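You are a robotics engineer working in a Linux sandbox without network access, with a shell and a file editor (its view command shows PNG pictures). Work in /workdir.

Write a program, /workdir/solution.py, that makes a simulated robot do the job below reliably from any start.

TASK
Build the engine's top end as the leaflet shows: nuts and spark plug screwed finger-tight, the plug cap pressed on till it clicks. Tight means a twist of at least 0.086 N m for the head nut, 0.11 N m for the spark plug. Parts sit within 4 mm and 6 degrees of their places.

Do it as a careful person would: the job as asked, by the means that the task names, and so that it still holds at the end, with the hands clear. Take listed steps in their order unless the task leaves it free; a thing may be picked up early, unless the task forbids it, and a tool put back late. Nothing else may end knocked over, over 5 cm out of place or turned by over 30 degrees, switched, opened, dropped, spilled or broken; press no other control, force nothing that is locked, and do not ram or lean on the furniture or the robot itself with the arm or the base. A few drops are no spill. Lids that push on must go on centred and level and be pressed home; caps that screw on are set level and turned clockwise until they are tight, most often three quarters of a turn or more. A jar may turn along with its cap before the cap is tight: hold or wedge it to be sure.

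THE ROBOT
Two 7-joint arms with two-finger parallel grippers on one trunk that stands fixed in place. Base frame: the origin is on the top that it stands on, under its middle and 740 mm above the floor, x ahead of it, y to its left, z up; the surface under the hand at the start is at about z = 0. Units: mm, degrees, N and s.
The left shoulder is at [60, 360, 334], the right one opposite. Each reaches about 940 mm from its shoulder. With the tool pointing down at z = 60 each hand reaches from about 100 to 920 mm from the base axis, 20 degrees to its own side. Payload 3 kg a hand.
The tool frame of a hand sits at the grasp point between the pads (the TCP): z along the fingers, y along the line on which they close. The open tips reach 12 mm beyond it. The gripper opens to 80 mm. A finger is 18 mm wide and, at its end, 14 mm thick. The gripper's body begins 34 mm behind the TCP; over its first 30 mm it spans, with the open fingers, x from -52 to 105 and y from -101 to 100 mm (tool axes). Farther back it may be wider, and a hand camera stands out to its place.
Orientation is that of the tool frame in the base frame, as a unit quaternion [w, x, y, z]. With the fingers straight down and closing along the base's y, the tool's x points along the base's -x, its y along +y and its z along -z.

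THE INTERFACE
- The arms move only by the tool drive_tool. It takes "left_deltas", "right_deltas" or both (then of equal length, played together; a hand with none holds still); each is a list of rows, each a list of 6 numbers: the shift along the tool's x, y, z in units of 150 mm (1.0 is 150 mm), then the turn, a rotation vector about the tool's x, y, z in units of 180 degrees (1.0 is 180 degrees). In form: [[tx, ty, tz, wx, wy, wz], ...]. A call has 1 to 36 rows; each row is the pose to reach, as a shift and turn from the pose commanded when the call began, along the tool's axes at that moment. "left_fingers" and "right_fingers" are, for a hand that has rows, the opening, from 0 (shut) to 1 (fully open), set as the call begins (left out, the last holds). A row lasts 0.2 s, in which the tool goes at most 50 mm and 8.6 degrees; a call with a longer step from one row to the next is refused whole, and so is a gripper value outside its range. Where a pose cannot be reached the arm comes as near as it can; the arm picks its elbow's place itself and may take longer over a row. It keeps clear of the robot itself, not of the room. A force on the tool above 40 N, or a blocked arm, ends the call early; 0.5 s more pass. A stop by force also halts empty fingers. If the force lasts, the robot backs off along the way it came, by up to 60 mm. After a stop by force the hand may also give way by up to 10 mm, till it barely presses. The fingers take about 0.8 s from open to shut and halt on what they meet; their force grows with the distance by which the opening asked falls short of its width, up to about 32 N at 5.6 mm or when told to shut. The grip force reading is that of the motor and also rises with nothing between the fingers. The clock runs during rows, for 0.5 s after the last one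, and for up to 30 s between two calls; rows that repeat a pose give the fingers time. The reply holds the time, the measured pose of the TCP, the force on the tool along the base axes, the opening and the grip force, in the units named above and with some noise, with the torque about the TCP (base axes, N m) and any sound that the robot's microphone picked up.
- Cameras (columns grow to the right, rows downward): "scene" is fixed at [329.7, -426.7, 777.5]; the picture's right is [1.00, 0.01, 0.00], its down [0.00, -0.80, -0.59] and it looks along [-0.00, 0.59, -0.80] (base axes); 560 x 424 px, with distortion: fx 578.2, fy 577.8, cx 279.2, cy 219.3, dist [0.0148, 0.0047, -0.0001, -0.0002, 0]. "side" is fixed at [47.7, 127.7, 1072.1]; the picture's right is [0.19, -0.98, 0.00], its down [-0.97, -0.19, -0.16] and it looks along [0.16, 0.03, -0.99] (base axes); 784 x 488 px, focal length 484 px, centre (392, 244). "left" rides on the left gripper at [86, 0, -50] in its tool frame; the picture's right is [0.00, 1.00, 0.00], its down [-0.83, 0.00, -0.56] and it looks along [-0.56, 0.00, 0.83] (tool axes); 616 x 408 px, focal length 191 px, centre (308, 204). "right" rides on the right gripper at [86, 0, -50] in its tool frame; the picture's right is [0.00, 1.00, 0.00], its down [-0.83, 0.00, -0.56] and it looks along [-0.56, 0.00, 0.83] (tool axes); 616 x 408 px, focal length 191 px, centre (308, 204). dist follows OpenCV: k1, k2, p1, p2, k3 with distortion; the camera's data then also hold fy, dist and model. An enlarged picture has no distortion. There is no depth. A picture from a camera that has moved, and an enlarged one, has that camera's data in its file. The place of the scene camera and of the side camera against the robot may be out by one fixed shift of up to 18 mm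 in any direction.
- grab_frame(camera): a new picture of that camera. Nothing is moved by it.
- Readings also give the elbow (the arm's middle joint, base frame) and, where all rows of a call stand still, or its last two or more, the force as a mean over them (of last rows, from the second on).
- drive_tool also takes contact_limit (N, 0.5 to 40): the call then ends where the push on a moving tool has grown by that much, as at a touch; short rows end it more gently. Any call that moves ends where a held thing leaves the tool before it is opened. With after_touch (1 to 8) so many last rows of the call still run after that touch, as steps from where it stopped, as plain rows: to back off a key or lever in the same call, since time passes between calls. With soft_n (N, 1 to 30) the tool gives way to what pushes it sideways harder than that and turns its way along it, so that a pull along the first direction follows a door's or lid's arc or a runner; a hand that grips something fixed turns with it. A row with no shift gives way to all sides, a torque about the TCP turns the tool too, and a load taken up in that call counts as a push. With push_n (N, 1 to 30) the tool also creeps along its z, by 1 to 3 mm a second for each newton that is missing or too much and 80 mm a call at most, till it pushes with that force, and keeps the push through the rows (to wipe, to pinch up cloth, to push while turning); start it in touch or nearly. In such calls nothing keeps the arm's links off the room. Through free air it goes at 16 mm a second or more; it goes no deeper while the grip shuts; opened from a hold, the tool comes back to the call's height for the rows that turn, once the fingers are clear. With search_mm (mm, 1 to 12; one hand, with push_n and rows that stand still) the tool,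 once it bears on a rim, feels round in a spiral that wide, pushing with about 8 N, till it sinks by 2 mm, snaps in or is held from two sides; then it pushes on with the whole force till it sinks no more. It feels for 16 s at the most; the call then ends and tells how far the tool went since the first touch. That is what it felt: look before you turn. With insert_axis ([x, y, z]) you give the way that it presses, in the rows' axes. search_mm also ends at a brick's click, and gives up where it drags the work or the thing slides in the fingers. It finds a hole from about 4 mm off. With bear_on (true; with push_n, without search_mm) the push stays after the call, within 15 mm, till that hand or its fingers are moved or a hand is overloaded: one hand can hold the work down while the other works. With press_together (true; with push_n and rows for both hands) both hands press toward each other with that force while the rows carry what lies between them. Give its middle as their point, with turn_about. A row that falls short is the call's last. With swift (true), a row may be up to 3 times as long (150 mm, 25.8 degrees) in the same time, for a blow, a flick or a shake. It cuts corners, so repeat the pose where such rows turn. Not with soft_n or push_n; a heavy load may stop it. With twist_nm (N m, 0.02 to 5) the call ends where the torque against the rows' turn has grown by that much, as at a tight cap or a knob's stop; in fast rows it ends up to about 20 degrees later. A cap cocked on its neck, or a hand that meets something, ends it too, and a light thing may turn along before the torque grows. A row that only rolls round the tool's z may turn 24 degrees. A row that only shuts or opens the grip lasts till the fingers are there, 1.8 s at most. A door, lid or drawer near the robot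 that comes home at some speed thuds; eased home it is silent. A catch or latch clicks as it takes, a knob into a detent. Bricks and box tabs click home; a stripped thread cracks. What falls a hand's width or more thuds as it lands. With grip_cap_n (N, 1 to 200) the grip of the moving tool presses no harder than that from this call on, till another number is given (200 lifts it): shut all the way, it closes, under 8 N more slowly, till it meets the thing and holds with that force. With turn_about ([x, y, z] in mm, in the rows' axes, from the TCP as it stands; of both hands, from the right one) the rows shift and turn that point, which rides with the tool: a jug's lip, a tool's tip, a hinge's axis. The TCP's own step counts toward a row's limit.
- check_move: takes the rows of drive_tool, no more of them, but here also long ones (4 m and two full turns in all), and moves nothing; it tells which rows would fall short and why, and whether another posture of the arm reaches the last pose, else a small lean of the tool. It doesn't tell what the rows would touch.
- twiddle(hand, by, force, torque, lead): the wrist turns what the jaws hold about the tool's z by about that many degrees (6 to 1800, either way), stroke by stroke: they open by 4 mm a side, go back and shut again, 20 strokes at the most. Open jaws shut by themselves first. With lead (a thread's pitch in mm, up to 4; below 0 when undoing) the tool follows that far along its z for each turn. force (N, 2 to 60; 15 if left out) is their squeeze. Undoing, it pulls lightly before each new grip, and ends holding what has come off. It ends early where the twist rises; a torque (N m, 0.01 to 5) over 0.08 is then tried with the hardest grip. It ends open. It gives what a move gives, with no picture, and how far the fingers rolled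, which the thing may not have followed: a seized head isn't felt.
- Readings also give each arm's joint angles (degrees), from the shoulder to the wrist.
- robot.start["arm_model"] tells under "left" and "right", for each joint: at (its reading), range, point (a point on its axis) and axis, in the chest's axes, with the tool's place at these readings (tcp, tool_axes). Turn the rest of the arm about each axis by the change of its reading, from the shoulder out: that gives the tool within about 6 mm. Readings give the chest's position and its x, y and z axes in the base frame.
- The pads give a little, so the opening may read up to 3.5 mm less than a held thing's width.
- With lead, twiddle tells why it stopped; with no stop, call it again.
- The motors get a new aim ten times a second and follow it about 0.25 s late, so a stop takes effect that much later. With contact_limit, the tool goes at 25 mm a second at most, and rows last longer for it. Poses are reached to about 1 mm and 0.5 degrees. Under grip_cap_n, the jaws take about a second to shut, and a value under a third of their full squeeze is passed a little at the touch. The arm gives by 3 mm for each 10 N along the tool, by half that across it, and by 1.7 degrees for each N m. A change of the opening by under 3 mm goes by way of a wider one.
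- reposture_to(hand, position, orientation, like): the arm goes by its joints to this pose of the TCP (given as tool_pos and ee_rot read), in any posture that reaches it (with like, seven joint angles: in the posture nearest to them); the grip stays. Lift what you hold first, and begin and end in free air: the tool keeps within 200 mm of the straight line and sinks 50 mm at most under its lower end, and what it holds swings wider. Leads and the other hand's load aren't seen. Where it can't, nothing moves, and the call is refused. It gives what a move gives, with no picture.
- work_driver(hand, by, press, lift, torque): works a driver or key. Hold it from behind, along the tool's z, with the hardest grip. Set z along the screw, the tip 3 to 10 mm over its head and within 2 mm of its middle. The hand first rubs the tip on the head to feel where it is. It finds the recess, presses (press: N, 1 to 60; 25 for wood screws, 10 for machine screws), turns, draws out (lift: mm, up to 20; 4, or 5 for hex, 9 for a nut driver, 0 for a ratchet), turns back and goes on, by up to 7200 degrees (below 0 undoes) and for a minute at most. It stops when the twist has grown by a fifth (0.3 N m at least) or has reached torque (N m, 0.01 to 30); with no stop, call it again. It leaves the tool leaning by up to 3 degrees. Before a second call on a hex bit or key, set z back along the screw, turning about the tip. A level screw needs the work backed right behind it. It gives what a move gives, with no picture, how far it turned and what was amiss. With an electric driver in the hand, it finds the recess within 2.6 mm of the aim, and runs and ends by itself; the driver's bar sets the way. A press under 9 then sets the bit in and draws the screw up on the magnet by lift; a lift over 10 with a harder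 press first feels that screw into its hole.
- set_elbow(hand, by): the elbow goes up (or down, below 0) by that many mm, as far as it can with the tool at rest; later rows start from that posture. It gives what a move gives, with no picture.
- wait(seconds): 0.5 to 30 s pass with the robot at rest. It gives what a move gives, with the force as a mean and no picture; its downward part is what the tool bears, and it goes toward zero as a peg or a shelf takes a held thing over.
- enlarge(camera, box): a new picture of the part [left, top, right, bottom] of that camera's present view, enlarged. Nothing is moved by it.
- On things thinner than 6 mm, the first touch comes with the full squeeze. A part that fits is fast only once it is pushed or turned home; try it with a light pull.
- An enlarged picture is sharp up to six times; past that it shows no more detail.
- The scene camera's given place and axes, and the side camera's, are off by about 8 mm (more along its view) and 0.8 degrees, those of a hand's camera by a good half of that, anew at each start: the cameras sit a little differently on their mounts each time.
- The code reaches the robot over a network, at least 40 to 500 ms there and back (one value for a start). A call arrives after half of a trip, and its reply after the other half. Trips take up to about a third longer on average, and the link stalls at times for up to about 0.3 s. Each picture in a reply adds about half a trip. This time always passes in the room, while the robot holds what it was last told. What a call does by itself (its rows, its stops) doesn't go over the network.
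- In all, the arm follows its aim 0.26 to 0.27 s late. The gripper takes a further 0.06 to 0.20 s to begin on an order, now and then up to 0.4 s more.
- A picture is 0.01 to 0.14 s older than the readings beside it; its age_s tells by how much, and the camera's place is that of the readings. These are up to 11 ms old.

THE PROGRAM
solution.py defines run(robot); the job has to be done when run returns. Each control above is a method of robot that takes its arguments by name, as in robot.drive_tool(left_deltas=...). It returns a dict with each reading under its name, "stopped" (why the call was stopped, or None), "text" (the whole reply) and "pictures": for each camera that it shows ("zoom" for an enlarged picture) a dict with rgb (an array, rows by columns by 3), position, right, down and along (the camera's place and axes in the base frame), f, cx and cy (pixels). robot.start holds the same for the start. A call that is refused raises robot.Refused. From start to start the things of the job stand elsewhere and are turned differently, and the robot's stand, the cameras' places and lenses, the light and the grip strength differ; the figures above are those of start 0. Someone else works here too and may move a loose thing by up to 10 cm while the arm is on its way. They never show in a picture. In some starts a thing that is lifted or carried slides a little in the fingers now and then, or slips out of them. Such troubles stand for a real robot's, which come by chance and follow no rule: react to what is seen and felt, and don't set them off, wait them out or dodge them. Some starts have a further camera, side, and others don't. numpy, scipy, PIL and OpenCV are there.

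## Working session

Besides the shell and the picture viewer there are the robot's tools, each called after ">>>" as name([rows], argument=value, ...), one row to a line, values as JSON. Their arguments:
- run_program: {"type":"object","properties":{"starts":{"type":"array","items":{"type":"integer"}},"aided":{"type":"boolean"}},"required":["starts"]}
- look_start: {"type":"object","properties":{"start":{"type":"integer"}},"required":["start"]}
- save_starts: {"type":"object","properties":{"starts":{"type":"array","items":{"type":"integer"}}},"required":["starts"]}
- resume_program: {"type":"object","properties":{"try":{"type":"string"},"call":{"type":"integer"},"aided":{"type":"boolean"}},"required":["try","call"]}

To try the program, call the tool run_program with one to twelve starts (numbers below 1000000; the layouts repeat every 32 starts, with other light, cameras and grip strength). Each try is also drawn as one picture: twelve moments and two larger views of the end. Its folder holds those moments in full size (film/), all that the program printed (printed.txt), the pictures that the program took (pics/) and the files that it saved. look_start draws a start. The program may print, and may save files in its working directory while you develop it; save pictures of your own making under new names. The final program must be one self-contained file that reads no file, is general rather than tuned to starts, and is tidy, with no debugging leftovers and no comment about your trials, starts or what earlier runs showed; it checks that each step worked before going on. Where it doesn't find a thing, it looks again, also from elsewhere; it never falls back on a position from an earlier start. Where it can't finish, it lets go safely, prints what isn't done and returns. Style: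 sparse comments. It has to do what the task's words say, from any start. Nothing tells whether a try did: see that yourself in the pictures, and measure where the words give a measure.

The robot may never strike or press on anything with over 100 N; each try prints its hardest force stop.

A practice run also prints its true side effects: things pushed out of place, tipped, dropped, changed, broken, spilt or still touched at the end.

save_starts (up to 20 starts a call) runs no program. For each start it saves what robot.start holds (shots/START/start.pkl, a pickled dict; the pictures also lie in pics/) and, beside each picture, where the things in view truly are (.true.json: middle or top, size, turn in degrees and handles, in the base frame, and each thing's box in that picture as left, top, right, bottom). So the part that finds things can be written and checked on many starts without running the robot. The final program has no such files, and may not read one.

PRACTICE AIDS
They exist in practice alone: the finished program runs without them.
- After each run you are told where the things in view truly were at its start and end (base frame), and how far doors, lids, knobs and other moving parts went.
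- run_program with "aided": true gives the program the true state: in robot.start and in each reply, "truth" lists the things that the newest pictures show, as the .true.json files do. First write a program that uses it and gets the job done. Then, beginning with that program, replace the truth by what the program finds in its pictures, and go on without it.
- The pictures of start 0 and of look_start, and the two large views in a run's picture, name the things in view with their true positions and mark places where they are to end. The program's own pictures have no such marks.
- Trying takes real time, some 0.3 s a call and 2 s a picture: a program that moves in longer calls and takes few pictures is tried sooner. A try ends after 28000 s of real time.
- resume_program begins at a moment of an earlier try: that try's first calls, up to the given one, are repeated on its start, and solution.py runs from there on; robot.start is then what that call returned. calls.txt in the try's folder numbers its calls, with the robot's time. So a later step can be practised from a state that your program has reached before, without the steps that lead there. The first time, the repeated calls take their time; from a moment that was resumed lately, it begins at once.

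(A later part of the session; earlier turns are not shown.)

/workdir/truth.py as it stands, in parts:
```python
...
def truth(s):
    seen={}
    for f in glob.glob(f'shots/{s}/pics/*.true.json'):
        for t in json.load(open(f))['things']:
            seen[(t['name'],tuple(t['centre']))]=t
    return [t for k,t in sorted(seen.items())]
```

```bash
cd /workdir && cat build.py dbg.py c1.py t4.py d2.py t.py truth.py
```

```text
import glob,sys,base64
def source(upto='99'):
    return ''.join(open(f).read() for f in sorted(glob.glob('/workdir/src/*.py')) if f.split('/')[-1][:2]<=upto)
if __name__=='__main__':
    s=source(sys.argv[1] if len(sys.argv)>1 else '99')
    for f in sys.argv[2:]:
        s+=f"RESUME={base64.b64encode(open(f,'rb').read())!r}\n" if f.endswith('.pkl') else open(f).read()
    compile(s,'solution.py','exec'); open('/workdir/solution.py','w').write(s.rstrip()+'\n')
import pickle,time
np.set_printoptions(precision=2,suppress=True,linewidth=170)
LOG=[]
_look=Cell.look
def look(self,arm,target=None,size=None,tiles=1):
    v=_look(self,arm,target,size,tiles)
    LOG.append(dict(rgb=v.rgb,f=v.f,centre=v.centre,given=(v.given.p,v.given.R),pose=(v.pose.p,v.pose.R),hand=arm.side,t=self.state['time_s'],tag=TAG[0],
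       tools=[(a.pose.p,a.pose.R,a.opening) for a in self.arms],target=target,items=[]))
    v.rec=LOG[-1]
    return v
Cell.look=look
TAG=['']
def note(v,name,pose): v.rec['items'].append((name,pose.p,pose.R))
def dump(): pickle.dump(LOG,open('log.pkl','wb'))
def say(cell,*a): print(f"[{cell.state['time_s']:.0f}]",*a)
def aided(cell,engine=True):
    T=cell.robot.start['truth']
    g=[t for t in T if t['name']=='base gasket'][0]['centre']
    if engine: cell.furnish(Pose((g[0]+75,g[1]-245,0)));cell.ready=list(cell.arms)
    cell.fixed.pop('unseen',None)
    names={'hollow dowel':'dowel','cylinder barrel':'barrel','cylinder head':'head','head nut':'nut'}
    for t in T:
        n=names.get(t['name'],t['name'])
        if n=='top end leaflet':
            cell.fixed['leaflet']=[Solid((-210,210),(0,150),(0,305)).within(upright(t['centre'][:2]+[0],t['yaw'])@Pose((0,-97,0),turn(X,-28.7)))]
        elif n in KINDS:
            P=upright(t['centre'][:2]+[t['foot_top_z'][0]],t['yaw'])
            if n=='barrel': P=P@Pose((0,12,0))
            cell.things.append(Thing(KINDS[n],P))

import io,base64
NCALL=[0]
_call=Cell.call
def call(self,control,**a):
    NCALL[0]+=1
    try: r=_call(self,control,**a)
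    except Failed as e:
        say(self,'REFUSED',e,{k:np.array(v) if k in('position','like') else '' for k,v in a.items()},a.get('hand'),[(x.q,x.pose.p) for x in self.arms]);raise
    x=[l[:160] for l in r['text'].split('\n') if 'reach' in l or 'heard' in l or 'left the' in l or 'slip' in l]
    if x or r['stopped'] and not ('contact_limit' in a or control=='twiddle'): say(self,'NOTE',NCALL[0],control,r['stopped'],x)
    return r
Cell.call=call
class _P(pickle.Pickler):
    def persistent_id(self,o):
        if isinstance(o,type) and globals().get(o.__name__) is o and o.__module__==Pose.__module__: return ('g',o.__name__)
        if isinstance(o,Kind): return ('k',o.name)
        if type(o).__name__=='Robot': return ('r',0)
def checkpoint(cell,name):
    st=cell.state;cell.state={k:v for k,v in st.items() if k!='pictures'}
    with open(f'ck_{NCALL[0]}_{name}.pkl'.replace(' ','_'),'wb') as f: _P(f).dump((NCALL[0],cell))
    cell.state=st;print('checkpoint',NCALL[0],name)
def restore(robot):
    if 'RESUME' not in globals(): return None
    class U(pickle.Unpickler):
        def persistent_load(self,p): return globals()[p[1]] if p[0]=='g' else KINDS[p[1]] if p[0]=='k' else robot
    NCALL[0],cell=U(io.BytesIO(base64.b64decode(RESUME))).load()
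    cell.state.update(robot.start)
    return cell
def run(robot):
    try:
        t=time.time();cell=Cell(robot)
        _m=match
        def m2(shape,views,poses,blur):
            r=_m(shape,views,poses,blur)
            pass
            return r
        globals()['match']=m2
        prepare(cell)
        for a in cell.arms: say(cell,a.side,a in cell.ready,np.array(getattr(a,'fits',[])),a.mount.p,rotvec(a.mount.R),*((a.engine.p,a.engine.yaw) if a in cell.ready else ()),time.time()-t)
        for k,(x,y) in enumerate(LOOKOUTS[:4]):
            TAG[0]=f'survey {k}'
            target=cell.engine.at((x,y,0))
            for arm in sorted(cell.ready,key=lambda a:norm(a.shoulder-target)):
                if cell.go_look(arm,target,[(a,e,r,(90-e)*4+abs(r-430)+abs(wrap(a,180))/2) for a in range(0,360,30) for e in (90,80) for r in (430,480,380)],('engine',)):
                    v=cell.look(arm,target,520,2);v.rec['engine']=(cell.engine.p,cell.engine.R);v.rec['truth']=cell.state.get('truth');say(cell,k,arm.side,v.f,v.pose.p,time.time()-t);break
        cell.look(arm)
    finally: dump()
from d2 import *
exec(open('dbg.py').read().replace('Cell.look=look',''))
from truth import truth
NAMES={'hollow dowel':'dowel','cylinder barrel':'barrel','cylinder head':'head','head nut':'nut'}
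class Rb:
    def __init__(s,n):
        s.start=pickle.load(open(f'shots/{n%32}/start.pkl','rb'));s.start['truth']=truth(n%32)
def setup(run):
    n=int(run.split('start')[1]);V=[v for v in load(run) if 'engine' in v.rec]
    cell=Cell(Rb(n));cell.furnish(Pose(*V[0].rec['engine']))
    T={}
    for t in truth(n%32)+[t for v in V for t in v.rec['truth']]: T[(t['name'],tuple(t['centre']))]=t
    return cell,V,list(T.values())
RUNS=[d.split('/')[-1] for d in sorted(glob.glob('runs/019*')+glob.glob('runs/020*')) if d!='runs/019_start61']
def judge(cell,T,t):
    k,p=t.kind,t.pose
    m=p.at(k.middle-(0,12*(k.name=='barrel'),0));u=min(T,key=lambda u:norm(m-u['centre']));d=norm(m-u['centre']);ok=NAMES.get(u['name'],u['name'])==k.name and d<4
    return ok,f"{k.name[:6]} {t.score:.2f}"+(f"({d:.1f}"+(f",t{p.tilt:.0f}/{u['tilt']}" if u['tilt'] or p.tilt>1 else f",{wrap(p.yaw-u['yaw'],k.period):.0f}" if k.period else '')+")" if ok else f"**[{u['name'][-5:] if d<40 else ''}{cell.engine.local(m).round()}]**")
if __name__=='__main__':
  for run in RUNS[int(sys.argv[1])::2][:int(sys.argv[2])]:
    cell,V,T=setup(run);F=Finder(cell);t0=time.time()
    s,P=F.find_leaflet(V);u=[t for t in T if t['name']=='top end leaflet'][0];U=upright(u['centre'][:2]+[0],u['yaw'])@Pose((0,-97,0))
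    cell.fixed['leaflet']=[Solid((-210,210),(0,150),(0,305),0,U@SHEET)]
    print(run,f'leaflet {s:.2f}',U.local(P.p),f'{P.yaw-U.yaw:.1f} {time.time()-t0:.0f}s')
    F.detect(V,BENCH,LIKELY)
    print('  ',*[judge(cell,T,t)[1] for t in cell.things],[k.name for k in KINDS.values() if F.missing(k)],f'{time.time()-t0:.0f}s',flush=True)
import pickle,time,glob,sys
from build import source
from mont import mont
from dev import hcat,vcat
exec(source('89'))
def overlay(view,items,crop=None,size=400,flip=False):
    im=view.rgb[...,::-1].copy(); im=(255*(im/255.)**.8).astype('u1')
    x0=y0=0;s=1
    P=[view.project(pose.at(view.edges(sh,pose)[0])) for sh,pose in items]
    if crop and sum(map(len,P)):
        a=np.vstack(P);c=(a.min(0)+a.max(0))/2;h=np.ptp(a,axis=0).max()*crop/2+4
        x0,y0=c-h;s=size/(2*h)
        im=cv2.warpAffine(im,np.array([[s,0,-x0*s],[0,s,-y0*s]]),(size,size),flags=cv2.INTER_CUBIC)
    elif crop: im=cv2.resize(im,(size,size))
    for k,a in enumerate(P):
        for u in (a-(x0,y0))*s: cv2.circle(im,(int(u[0]*16),int(u[1]*16)),10,[(0,255,0),(255,0,255),(0,200,255)][k%3],-1,cv2.LINE_AA,4)
    return im[::-1,::-1].copy() if flip else im
def label(im,t):
    cv2.putText(im,t,(3,14),0,.45,(0,0,0),3);cv2.putText(im,t,(3,14),0,.45,(0,255,255),1);return im
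np.set_printoptions(precision=2,suppress=True,linewidth=170)
def tune(make,params,score,steps=(.8,.4,.2,.1)):
    p=dict(params);best=score(make(**p))
    for s in steps:
        for k in p:
            for d in (1,-1):
                for _ in range(6):
                    q=dict(p);q[k]=round(q[k]+d*s,2);v=score(make(**q))
                    if v<=best:break
                    p,best=q,v
    return p,best
def load(run):
    d=sorted(glob.glob(f'/workdir/runs/{run}*'))[0] if run else sorted(glob.glob('/workdir/runs/*'))[-1]
    out=[]
    for r in pickle.load(open(d+'/log.pkl','rb')):
        v=View.__new__(View);v.rgb=r['rgb'];v.f=r['f'];v.centre=r['centre'];v.given=Pose(*r['given']);v.pose=Pose(*r['pose']);v.fields={};v.rec=r
        v.screens=[block(s.within(Pose(p,R))) for p,R,w in r['tools'] for s in HAND[:2]+fingers(w)]
        out.append(v)
    return out
def shape_of(n): return KINDS[n].shape if n in KINDS else globals()[n]
def sheet(V,idx,cols=4,scale=.75,marks=True,name='v/a.png'):
    ims=[]
    for i in idx:
        v=V[i];im=overlay(v,[(shape_of(n),Pose(p,R)) for n,p,R in v.rec['items']] if marks else [],flip=True)
        ims.append(label(cv2.resize(im,None,fx=scale,fy=scale,interpolation=cv2.INTER_AREA),f"{i} {v.rec['hand'][0]} {v.rec['t']:.0f}s {v.rec['tag']}"))
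    cv2.imwrite(name,mont(ims,cols))
from d2 import *
exec(open('dbg.py').read())
from truth import truth
class Rb:
    def __init__(s,n):
        s.start=pickle.load(open(f'shots/{n}/start.pkl','rb'));s.start['truth']=truth(n)
def goals(E,name):
    def g(x,y,z0,z1,yaws): return [(0,[E@upright((x,y,z),a) for z in (z0,z1)]) for a in yaws]
    return {'reed valve':g(0,POCKET_Y,90,53,(90,270)),'dowel':g(-23,23,210,186,range(0,360,30)),'base gasket':g(0,0,210,165,range(0,360,90)),
     'head gasket':g(0,0,210,175,range(0,360,90)),'barrel':g(0,0,210,102,[-90]),'head':g(0,0,210,170,(90,270)),'nut':g(23,23,210,196,range(0,360,30)),
     'spark plug':g(0,0,210,182,range(0,360,30)),'plug cap':g(0,0,260,215,range(0,360,30))}[name]
if __name__=='__main__':
  for n in map(int,sys.argv[1:]):
    cell=Cell(Rb(n));aided(cell);P=Planner(cell);out=[]
    for name in KINDS:
        for t in [t for t in cell.things if t.kind.name==name]:
            t0=time.time()
            c=P.choose(t,goals(cell.engine,name),0 if name in('nut','spark plug') else 45)
            if c: out.append(f"{name[:6]}:{c[0].side[0]}{c[1].lean or ''}"+(f"/{norm(c[1].pose.p[:2]):.0f}" if norm(c[1].pose.p[:2])>1 else ''))
            else: out.append(f"**{name}@{t.pose.p[:2]}({(lambda c:c and c[0].side[0]+str(c[1].lean))(P.choose(t,[(0,[upright(cell.engine.at((-50,-200,z)),a) for z in(50,0)]) for a in range(0,360,30)],60))})**")
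            out[-1]+=f"[{time.time()-t0:.0f}]" if time.time()-t0>5 else ""
            cell.things.remove(t)
    print(n,*out,flush=True)
import json,glob
def truth(s):
    seen={}
    for f in glob.glob(f'shots/{s}/pics/*.true.json'):
        for t in json.load(open(f))['things']:
            seen[(t['name'],tuple(t['centre']))]=t
    return [t for k,t in sorted(seen.items())]
```

View /workdir/start0/pics/000_scene.png

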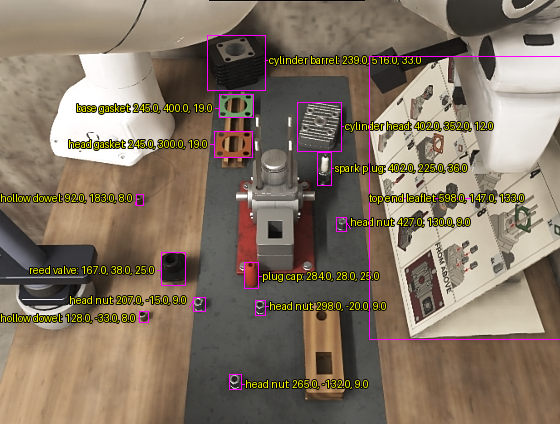

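```bash
cd /workdir && cat probe.py; ls runs; cat t5.py; cat dev.py | head -60; cat mont.py
```

```text
def run(robot):
    try: probe(robot)
    finally: dump()
def extra(r): return [l[:200] for l in r['text'].split('\n') if not l.startswith(('left_','right_','chest','time_s','left joints','right joints','hardest','stops so'))]
def st(cell,arm,r,tag):
    say(cell,tag,'p',arm.engine.local(arm.pose.p),'F',arm.read('wrist_force'),'T',arm.read('ft_torque'),'w',arm.opening,arm.read('gripper_force'),'|',extra(r))
NAMES={'hollow dowel':'dowel','cylinder barrel':'barrel','cylinder head':'head','head nut':'nut'}
def probe(robot):
    cell=restore(robot)
    if cell is None:
        cell=Cell(robot);aided(cell);cell.step=0
        for arm in cell.arms[::-1]:
            TAG[0]='cal';t=time.time()
            V=cell.calibrate(arm);f=cell.solve_mount(arm,V)
            say(cell,arm.side,np.array(f),arm.mount.p,rotvec(arm.mount.R),arm.engine.p,arm.engine.yaw,time.time()-t)
        checkpoint(cell,'cal')
    P=Planner(cell);E=cell.engine
    def fetch(name,x,y,z0,z1,yaws,lean=40):
        thing=[t for t in cell.things if t.kind.name==name and t.pose.p[2]<40][0];k=thing.kind;TAG[0]='pick '+name
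        while True:
            arm,grip,goal=P.choose(thing,[(0,[E@upright((x,y,z),a) for z in (z0,z1)]) for a in yaws],lean)
            G=thing.pose@grip.pose
            arm.grip(grip.opening);cell.go(arm,[G@Pose((0,0,-HOVER)),G])
            v=cell.look(arm,thing.middle,k.size*1.2+10)
            if match(k.shape,[v],[thing.pose],2)[0]>.2: break
            cell.look(arm)
            t=min([t for t in cell.state['truth'] if NAMES.get(t['name'],t['name'])==name],key=lambda t:norm(t['centre']-thing.middle))
            thing.pose=upright(t['centre'][:2]+[t['foot_top_z'][0]],t['yaw'])@Pose((0,12*(name=='barrel'),0));say(cell,'moved',t)
        x=adjust(k.shape,[v],lambda x,v:nudged(thing.pose,x),[3,3,.3,.01,.01,3],[1.5,.8,.4,.25]);thing.pose=nudged(thing.pose,x);note(v,k.name,thing.pose)
        G=thing.pose@grip.pose
        say(cell,name,arm.side,grip.lean,'seen',x)
        arm.move(G+Z*3,contact_limit=8);arm.settle(G,.5);say(cell,' at',arm.pose.p-G.p)
        r=arm.grip(0);st(cell,arm,r,' grip')
        held=arm.pose.inv@thing.pose
        cell.things.remove(thing);arm.load=held.at(k.skin)
        r=arm.shift(Z*50,hold=3);st(cell,arm,r,' lifted');say(cell,arm.read('mean force'))
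        TAG[0]='align '+name
        goal=[arm.engine@E.inv@g for g in goal]
        cell.go(arm,[g@held.inv for g in goal])
        v=cell.look(arm,(arm.pose@held).p+Z*(k.top/2-8),k.size+40)
        s,f=cell.register(v,ENGINE,arm.engine,1);say(cell,'  reg',s,f);note(v,'ENGINE',arm.engine+s)
        tool=arm.pose
        x=adjust(k.shape,[v],lambda x,v:tool@nudged(held,x,np.zeros(3)),[2,2,2,2,3,3 if k.period else .01],[1.5,.8,.4,.25,.2])
        held=nudged(held,x,np.zeros(3));note(v,name,tool@held);say(cell,'  inhand',x,match(k.shape,[v],[tool@held],.3))
        return arm,thing,held,goal[0]+s
    def tool_at(z): return (goal+Z*(z-arm.engine.local(goal.p)[2]))@held.inv
    def foot(): return arm.engine.local((arm.pose@held).p)
    def down(z,step=6,**kw):
        r=arm.move(tool_at(z),step,**kw);st(cell,arm,r,f' to {z}: foot {foot()}');return r['stopped']
    def align(z):
        arm.settle(tool_at(z));say(cell,'  aligned',foot())
    def search(mm=3,n=8,rows=5):
        r=arm.drive(np.zeros((rows,6)),push_n=n,search_mm=mm);st(cell,arm,r,f' search: foot {foot()}')
    def shot(): cell.look(arm,(arm.pose@held).p+Z*thing.kind.top/2,thing.kind.size+40)
    def release(z,by=8):
        TAG[0]='after '+thing.kind.name;shot()
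        r=arm.grip(min(80,thing.kind.width+by));st(cell,arm,r,' open');arm.load=np.zeros((0,3))
        r=arm.move(arm.aim@Pose((0,0,-60)));st(cell,arm,r,' up')
        thing.pose=E@arm.engine.inv@(goal+Z*(z-arm.engine.local(goal.p)[2]));cell.things.append(thing)
        cell.look(arm,thing.middle,thing.kind.size+60);tell()
    def tell():
        print([(t['name'],t['centre'],t['yaw'],t['tilt']) for t in cell.state['truth'] if norm(np.array(t['centre'][:2])-cell.engine.p[:2])<100 and t['centre'][2]>50])
    while cell.step<STOP:
        n=cell.step
        if n==0:
            arm,thing,held,goal=fetch('reed valve',0,POCKET_Y,86,53,(90,270));align(80)
            if down(50,contact_limit=6) and foot()[2]>60: search()
            release(53)
        if n in(1,2):
            arm,thing,held,goal=fetch('dowel',*STUDS[2*n-2],207,186,range(0,360,30));align(203)
            if down(186,contact_limit=5): search()
            release(93)
        if n in(3,5):
            arm,thing,held,goal=fetch('base gasket' if n==3 else 'head gasket',0,0,207,165,range(0,360,90));align(203)
            if down(162,contact_limit=5) and foot()[2]>190: search()
            release(100 if n==3 else 168)
        if n==4:
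            arm,thing,held,goal=fetch('barrel',0,0,207,102,[-90]);align(203)
            for z in (180,140,120,98):
                if down(z,contact_limit=8): search(3,12);break
            release(102,14)
        if n==6:
            arm,thing,held,goal=fetch('head',0,0,207,170,(90,270));align(203)
            if down(166,contact_limit=6): search(3,12)
            release(170,14)
        if n in (7,8):
            for a in cell.arms: a.base=arm_base(a.shoulder)
            arm,thing,held,goal=fetch('nut',*STUDS[n-7],207,196,range(0,360,30),0);align(203)
            down(190,contact_limit=4);shot();tell()
            if n==8:
                r=arm.grip(22);st(cell,arm,r,' open');cell.call('wait',seconds=1);shot();tell()
            for by in (180,360,720,1800,1800):
                r=cell.call('twiddle',hand=arm.side,by=by,lead=1.25,torque=0.11,force=15);arm.check_aim(0);st(cell,arm,r,f' twiddle {by}');shot();tell()
                if 'twist' in r['text']: break
            release(190)
        if n==9:
            arm,thing,held,goal=fetch('spark plug',0,0,207,180,range(0,360,30),0);align(193)
            down(175,contact_limit=4);shot();tell()
            for by in (180,360,720,1800,1800):
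                r=cell.call('twiddle',hand=arm.side,by=by,lead=1.25,torque=0.14,force=15);arm.check_aim(0);st(cell,arm,r,f' twiddle {by}');shot();tell()
                if 'twist' in r['text']: break
            release(178)
        if n==10:
            arm,thing,held,goal=fetch('plug cap',0,0,258,215,range(0,360,30),0);align(254)
            down(200,contact_limit=4);shot();tell()
            for i in range(8):
                r=arm.shift(Z*-1.5,hold=2);st(cell,arm,r,f' press {foot()}');tell()
                if arm.force[2]>30 or 'click' in r['text']: break
            release(215)
        cell.step+=1;checkpoint(cell,str(cell.step))
STOP=11
003_start0
004_start0
005_start29
007_start0
008_start7
009_start26
010_start12
011_start12
012_start26
013_start26
014_start26
015_start26
016_start26
017_start26
018_start26
019_start14
019_start4
019_start61
019_start9
020_start1
020_start10
020_start11
020_start13
020_start16
020_start19
020_start22
020_start27
020_start28
020_start31
020_start5
020_start61
from t4 import *
from dev import *
ims=[]
for run in ('012','017','010'):
  for v in load(run):
    for n,p,R in v.rec['items']:
        if n=='head' and v.rec['tag'].startswith('pick'):
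            P=Pose(p,R);s=.15
            A,B=np.meshgrid(np.arange(-55,55,s),np.arange(38,-38,-s))
            im=sample(v.rgb,v.project(P.at(np.stack([A,B,0*A+24],-1))))[...,::-1].copy();im=(255*(im/255.)**.7).astype('u1')
            for a in range(-50,51,5): cv2.putText(im,str(a),(int((a+55)/s),10),0,.35,(0,255,255));im[:,int((a+55)/s)][::6]=(0,255,255)
            for a in range(-35,36,5): cv2.putText(im,str(a),(0,int((38-a)/s)),0,.35,(0,255,255));im[int((38-a)/s),::6]=(0,255,255)
            ims.append(im);print(run,P.local(v.pose.p))
v=[v for v in load('019_start4') if 'engine' in v.rec][0];P=upright((385,449,0),138);k=KINDS['head'];P=Finder(None).fit(k,[v],P)
A,B=np.meshgrid(np.arange(-55,55,.15),np.arange(38,-38,-.15));ims.append(sample(v.rgb,v.project(P.at(np.stack([A,B,0*A+24],-1))))[...,::-1].copy())
cv2.imwrite('v/a.png',mont(ims[-2:],2))
import numpy as np,cv2,pickle
from scipy.spatial.transform import Rotation as Rot
from scipy.optimize import least_squares
from lib0 import *
from mont import mont
def axes(p): return np.array([p['right'],p['down'],p['along']]).T
def cam(p,c):
    R=axes(p); return p['position']+R@c[:3], R@Rot.from_rotvec(c[3:6],degrees=True).as_matrix()
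def ray(p,c,uv):
    o,R=cam(p,c); uv=np.asarray(uv,float); f=p['f']*(1+(c[6] if len(c)>6 else 0))
    d=np.stack([(uv[...,0]-p['cx'])/f,(uv[...,1]-p['cy'])/f,np.ones(uv.shape[:-1])],-1)@R.T
    return o,d/np.linalg.norm(d,axis=-1,keepdims=True)
def proj(p,c,X):
    o,R=cam(p,c); x=(np.asarray(X,float)-o)@R; f=p['f']*(1+(c[6] if len(c)>6 else 0))
    return np.stack([p['cx']+f*x[...,0]/x[...,2],p['cy']+f*x[...,1]/x[...,2]],-1)
def onplane(p,c,uv,z=0):
    o,d=ray(p,c,uv); return o+d*((z-o[2])/d[...,2])[...,None]
def tri(obs,c):
    A=np.zeros((3,3));b=np.zeros(3)
    for p,uv in obs:
        o,d=ray(p,c,uv); M=np.eye(3)-np.outer(d,d); A+=M;b+=M@o
    X=np.linalg.solve(A,b); return X,[np.linalg.norm(proj(p,c,X)-uv).round(1) for p,uv in obs]
def calib(L,half=0.5,withf=False):
    sift=cv2.SIFT_create(1500,contrastThreshold=0.02,enable_precise_upscale=True)
    F=[]
    for p in L:
        k,d=sift.detectAndCompute(cv2.cvtColor(p['rgb'],cv2.COLOR_RGB2GRAY),None)
        uv=np.array([x.pt for x in k])+half
        ok=(uv[:,1]-p['cy'])/p['f']<0.3
        F.append((uv[ok],d[ok]))
    P=[];bf=cv2.BFMatcher()
    for i in range(len(L)):
        for j in range(i):
            if np.linalg.norm(L[i]['position']-L[j]['position'])<20: continue
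            m=[a for a,b in bf.knnMatch(F[i][1],F[j][1],k=2) if a.distance<.7*b.distance]
            if len(m)>5: P.append((i,j,F[i][0][[a.queryIdx for a in m]],F[j][0][[a.trainIdx for a in m]]))
    def res(c):
        o=[]
        for i,j,a,b in P:
            o1,d1=ray(L[i],c,a);o2,d2=ray(L[j],c,b);t=o2-o1
            n1=np.cross(t,d1);n2=np.cross(t,d2)
            o.append((n1*d2).sum(1)/np.sqrt((n1**2).sum(1)*(1/L[j]['f']**2+1e-6)+(n2**2).sum(1)*(1/L[i]['f']**2+1e-6)))
        return np.concatenate(o)
    c=np.zeros(7 if withf else 6)
    for s in (3,1,.4):
        r=least_squares(res,c,loss='cauchy',f_scale=s);c=r.x
    e=res(c);ok=abs(e)<1
    print(len(e),ok.sum(),e[ok].std(),c.round(3),(np.sqrt(np.diag(np.linalg.inv(r.jac.T@r.jac)))*e[ok].std()).round(3))
    return c
def ortho(p,c,x0,x1,y0,y1,z,s,grid=None):
    ys=np.arange(y1,y0,-s)-s/2; xs=np.arange(x1,x0,-s)-s/2
    X,Y=np.meshgrid(xs,ys,indexing='ij'); uv=(proj(p,c,np.stack([X,Y,0*X+z],-1))-.5).astype('f4')
    im=cv2.remap(p['rgb'][...,::-1].copy(),uv[...,0],uv[...,1],cv2.INTER_CUBIC)
    if grid:
        for x in np.arange(np.ceil(x0/grid)*grid,x1,grid):
            r=int((x1-x)/s); im[min(r,im.shape[0]-1),::3]=(0,255,255); cv2.putText(im,f'{x:g}',(0,r),0,.4,(0,255,255))
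        for y in np.arange(np.ceil(y0/grid)*grid,y1,grid):
            r=int((y1-y)/s); im[::3,min(r,im.shape[1]-1)]=(0,255,255); cv2.putText(im,f'{y:g}',(r,10),0,.4,(0,255,255))
    return im
def draw_solids(im,p,c,solids,step=12,col=(0,255,255)):
import pickle,cv2,numpy as np,sys
def mont(ims,cols):
    h=max(i.shape[0] for i in ims);w=max(i.shape[1] for i in ims)
    rows=(len(ims)+cols-1)//cols
    o=np.zeros((rows*h,cols*w,3),np.uint8)
    for k,i in enumerate(ims):
        o[k//cols*h:k//cols*h+i.shape[0],k%cols*w:k%cols*w+i.shape[1]]=i
    return o
if __name__=='__main__':
  for a in range(0,32,12):
    ims=[]
    for s in range(a,min(a+12,32)):
        d=pickle.load(open(f'shots/{s}/start.pkl','rb'))
        im=d['pictures']['scene']['rgb'][...,::-1].copy()
        cv2.putText(im,str(s),(5,25),0,1,(0,255,255),2)
        ims.append(im)
        print(s,list(d['pictures']),d['pictures']['scene']['position'],d['pictures']['scene']['along'],d['pictures']['scene']['f'],im.shape,d['pictures']['left']['f'],d['left_tool_pos'],d['right_tool_pos'],d['chest position'])
    cv2.imwrite(f'v/scene{a}.png',mont(ims,4))
```

```bash
cd /workdir && python3 - <<'E'
from truth import truth
for t in truth(0): print(t)
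E
```

```text
{'name': 'base gasket', 'centre': [245.0, 400.0, 19.0], 'size': [63.0, 63.0, 2.0], 'yaw': -90.0, 'tilt': 0, 'foot_top_z': [18.0, 20.0], 'box': [272, 3, 309, 52]}
{'name': 'cylinder barrel', 'centre': [239.0, 516.0, 33.0], 'size': [98.0, 90.0, 66.0], 'yaw': -159.0, 'tilt': 0, 'foot_top_z': [0.0, 66.0], 'box': [325, 0, 389, 66]}
{'name': 'cylinder head', 'centre': [402.0, 352.0, 12.0], 'size': [98.0, 66.0, 24.0], 'yaw': 76.0, 'tilt': 0, 'foot_top_z': [0.0, 24.0], 'box': [251, 101, 298, 142]}
{'name': 'head gasket', 'centre': [245.0, 300.0, 19.0], 'size': [63.0, 63.0, 2.0], 'yaw': -90.0, 'tilt': 0, 'foot_top_z': [18.0, 20.0], 'box': [212, 4, 255, 52]}
{'name': 'head nut', 'centre': [207.0, -15.0, 9.0], 'size': [15.0, 13.0, 18.0], 'yaw': -167.0, 'tilt': 0, 'foot_top_z': [0.0, 18.0], 'box': [39, 0, 59, 9]}
{'name': 'head nut', 'centre': [265.0, -132.0, 9.0], 'size': [15.0, 13.0, 18.0], 'yaw': -38.0, 'tilt': 0, 'foot_top_z': [0.0, 18.0], 'box': [0, 41, 22, 52]}
{'name': 'head nut', 'centre': [298.0, -20.0, 9.0], 'size': [15.0, 13.0, 18.0], 'yaw': -155.0, 'tilt': 0, 'foot_top_z': [0.0, 18.0]}
{'name': 'head nut', 'centre': [427.0, 130.0, 9.0], 'size': [15.0, 13.0, 18.0], 'yaw': 156.0, 'tilt': 0, 'foot_top_z': [0.0, 18.0], 'box': [176, 130, 186, 138]}
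{'name': 'hollow dowel', 'centre': [92.0, 183.0, 8.0], 'size': [10.0, 10.0, 16.0], 'yaw': 31.0, 'tilt': 0, 'foot_top_z': [0.0, 16.0]}
{'name': 'hollow dowel', 'centre': [128.0, -33.0, 8.0], 'size': [10.0, 10.0, 16.0], 'yaw': 69.0, 'tilt': 0, 'foot_top_z': [0.0, 16.0]}
{'name': 'plug cap', 'centre': [284.0, 28.0, 25.0], 'size': [20.0, 20.0, 49.0], 'yaw': 165.0, 'tilt': 0, 'foot_top_z': [0.0, 49.0], 'box': [76, 50, 109, 60]}
{'name': 'reed valve', 'centre': [167.0, 38.0, 25.0], 'size': [46.0, 36.0, 50.0], 'yaw': 95.0, 'tilt': 0, 'foot_top_z': [0.0, 50.0]}
{'name': 'spark plug', 'centre': [402.0, 225.0, 36.0], 'size': [24.0, 21.0, 72.0], 'yaw': -83.0, 'tilt': 0, 'foot_top_z': [0.0, 73.0], 'box': [205, 118, 223, 131]}
{'name': 'top end leaflet', 'centre': [598.0, 147.0, 133.0], 'size': [420.0, 193.0, 265.0], 'yaw': -88.0, 'tilt': 0, 'foot_top_z': [0.0, 265.0], 'box': [57, 160, 287, 293]}
```

```bash
cd /workdir && cat runs/018_start26/printed.txt | cut -c1-420 | head -60; ls runs/018_start26 | head -20; grep -h -i -m3 -A12 "side effect" runs/01[2-8]*/*.txt | head -30
```

```text
[('plug cap', [320.0, 155.0, 238.0], 60.0, 0)]
[978] press p [  0.22   0.25 253.35] F [-0.6 -0.4  3.1] T [0.01 0.01 0.01] w 19.3 39.3 | [] ['stopped', 'text', 'time_s', 'stops so far', 'truth', 'pictures']
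[980] press p [  0.32   0.55 253.15] F [-0.3 -0.4  6.3] T [-0.06  0.05  0.02] w 19.3 39.4 | [] ['stopped', 'text', 'time_s', 'stops so far', 'truth', 'pictures']
[981] press p [  0.22   0.75 253.15] F [ 1.7 -1.3  8.4] T [-0.08 -0.04  0.  ] w 19.3 38.7 | [] ['stopped', 'text', 'time_s', 'stops so far', 'truth', 'pictures']
[982] press p [  0.42   0.45 252.25] F [-2.7 -3.4 10.7] T [-0.1   0.01  0.02] w 19.3 38.8 | ['heard: snap'] ['stopped', 'text', 'time_s', 'heard', 'stops so far', 'truth', 'pictures']
[983] press p [  0.42   0.45 252.25] F [-1.8 -3.9 13.9] T [-0.14  0.07  0.02] w 19.3 38.9 | [] ['stopped', 'text', 'time_s', 'stops so far', 'truth', 'pictures']
[984] press p [  0.32   0.45 252.25] F [-1.2 -4.9 17. ] T [-0.15  0.05  0.07] w 19.3 39.1 | [] ['stopped', 'text', 'time_s', 'stops so far', 'truth', 'pictures']
[986] press p [  0.32   0.45 252.25] F [-1.3 -5.7 19.3] T [-0.13  0.08  0.04] w 19.3 39.2 | [] ['stopped', 'text', 'time_s', 'stops so far', 'truth', 'pictures']
[987] press p [  0.42   0.45 252.25] F [-2.4 -7.4 22.6] T [-0.13  0.08  0.05] w 19.3 38.8 | [] ['stopped', 'text', 'time_s', 'stops so far', 'truth', 'pictures']
[988] press p [  0.42   0.45 252.15] F [-2.  -8.6 24.6] T [-0.14  0.14  0.05] w 19.3 39.0 | [] ['stopped', 'text', 'time_s', 'stops so far', 'truth', 'pictures']
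[990] press p [  0.42   0.45 252.15] F [-2.5 -8.8 26.7] T [-0.17  0.14  0.13] w 19.3 39.5 | [] ['stopped', 'text', 'time_s', 'stops so far', 'truth', 'pictures']
[991] press p [  0.42   0.55 251.35] F [ -3.1 -10.   29.9] T [-0.12  0.08  0.12] w 19.3 39.0 | [] ['stopped', 'text', 'time_s', 'stops so far', 'truth', 'pictures']
[992] press p [  0.42   0.55 251.05] F [ -6.9 -11.4  32.7] T [-0.16  0.12  0.13] w 19.3 39.4 | [] ['stopped', 'text', 'time_s', 'stops so far', 'truth', 'pictures']
[('plug cap', [320.0, 156.0, 237.0], 59.0, 0)]
[994] pull p [  0.22   0.25 251.05] F [1.  1.3 9. ] T [ 0.05 -0.01  0.03] w 19.3 38.6 | [] ['stopped', 'text', 'time_s', 'stops so far', 'truth', 'pictures']
[995] pull p [  0.22   0.25 251.05] F [0.9 0.9 8.3] T [-0.01 -0.02  0.02] w 19.3 38.9 | [] ['stopped', 'text', 'time_s', 'stops so far', 'truth', 'pictures']
[997] pull p [  0.22   0.05 251.05] F [0.9 1.6 5.8] T [ 0.04 -0.02 -0.02] w 19.3 39.2 | [] ['stopped', 'text', 'time_s', 'stops so far', 'truth', 'pictures']
[('plug cap', [320.0, 155.0, 237.0], 59.0, 0)]
calls.txt
film.png
log.pkl
printed.txt
solution.py
```

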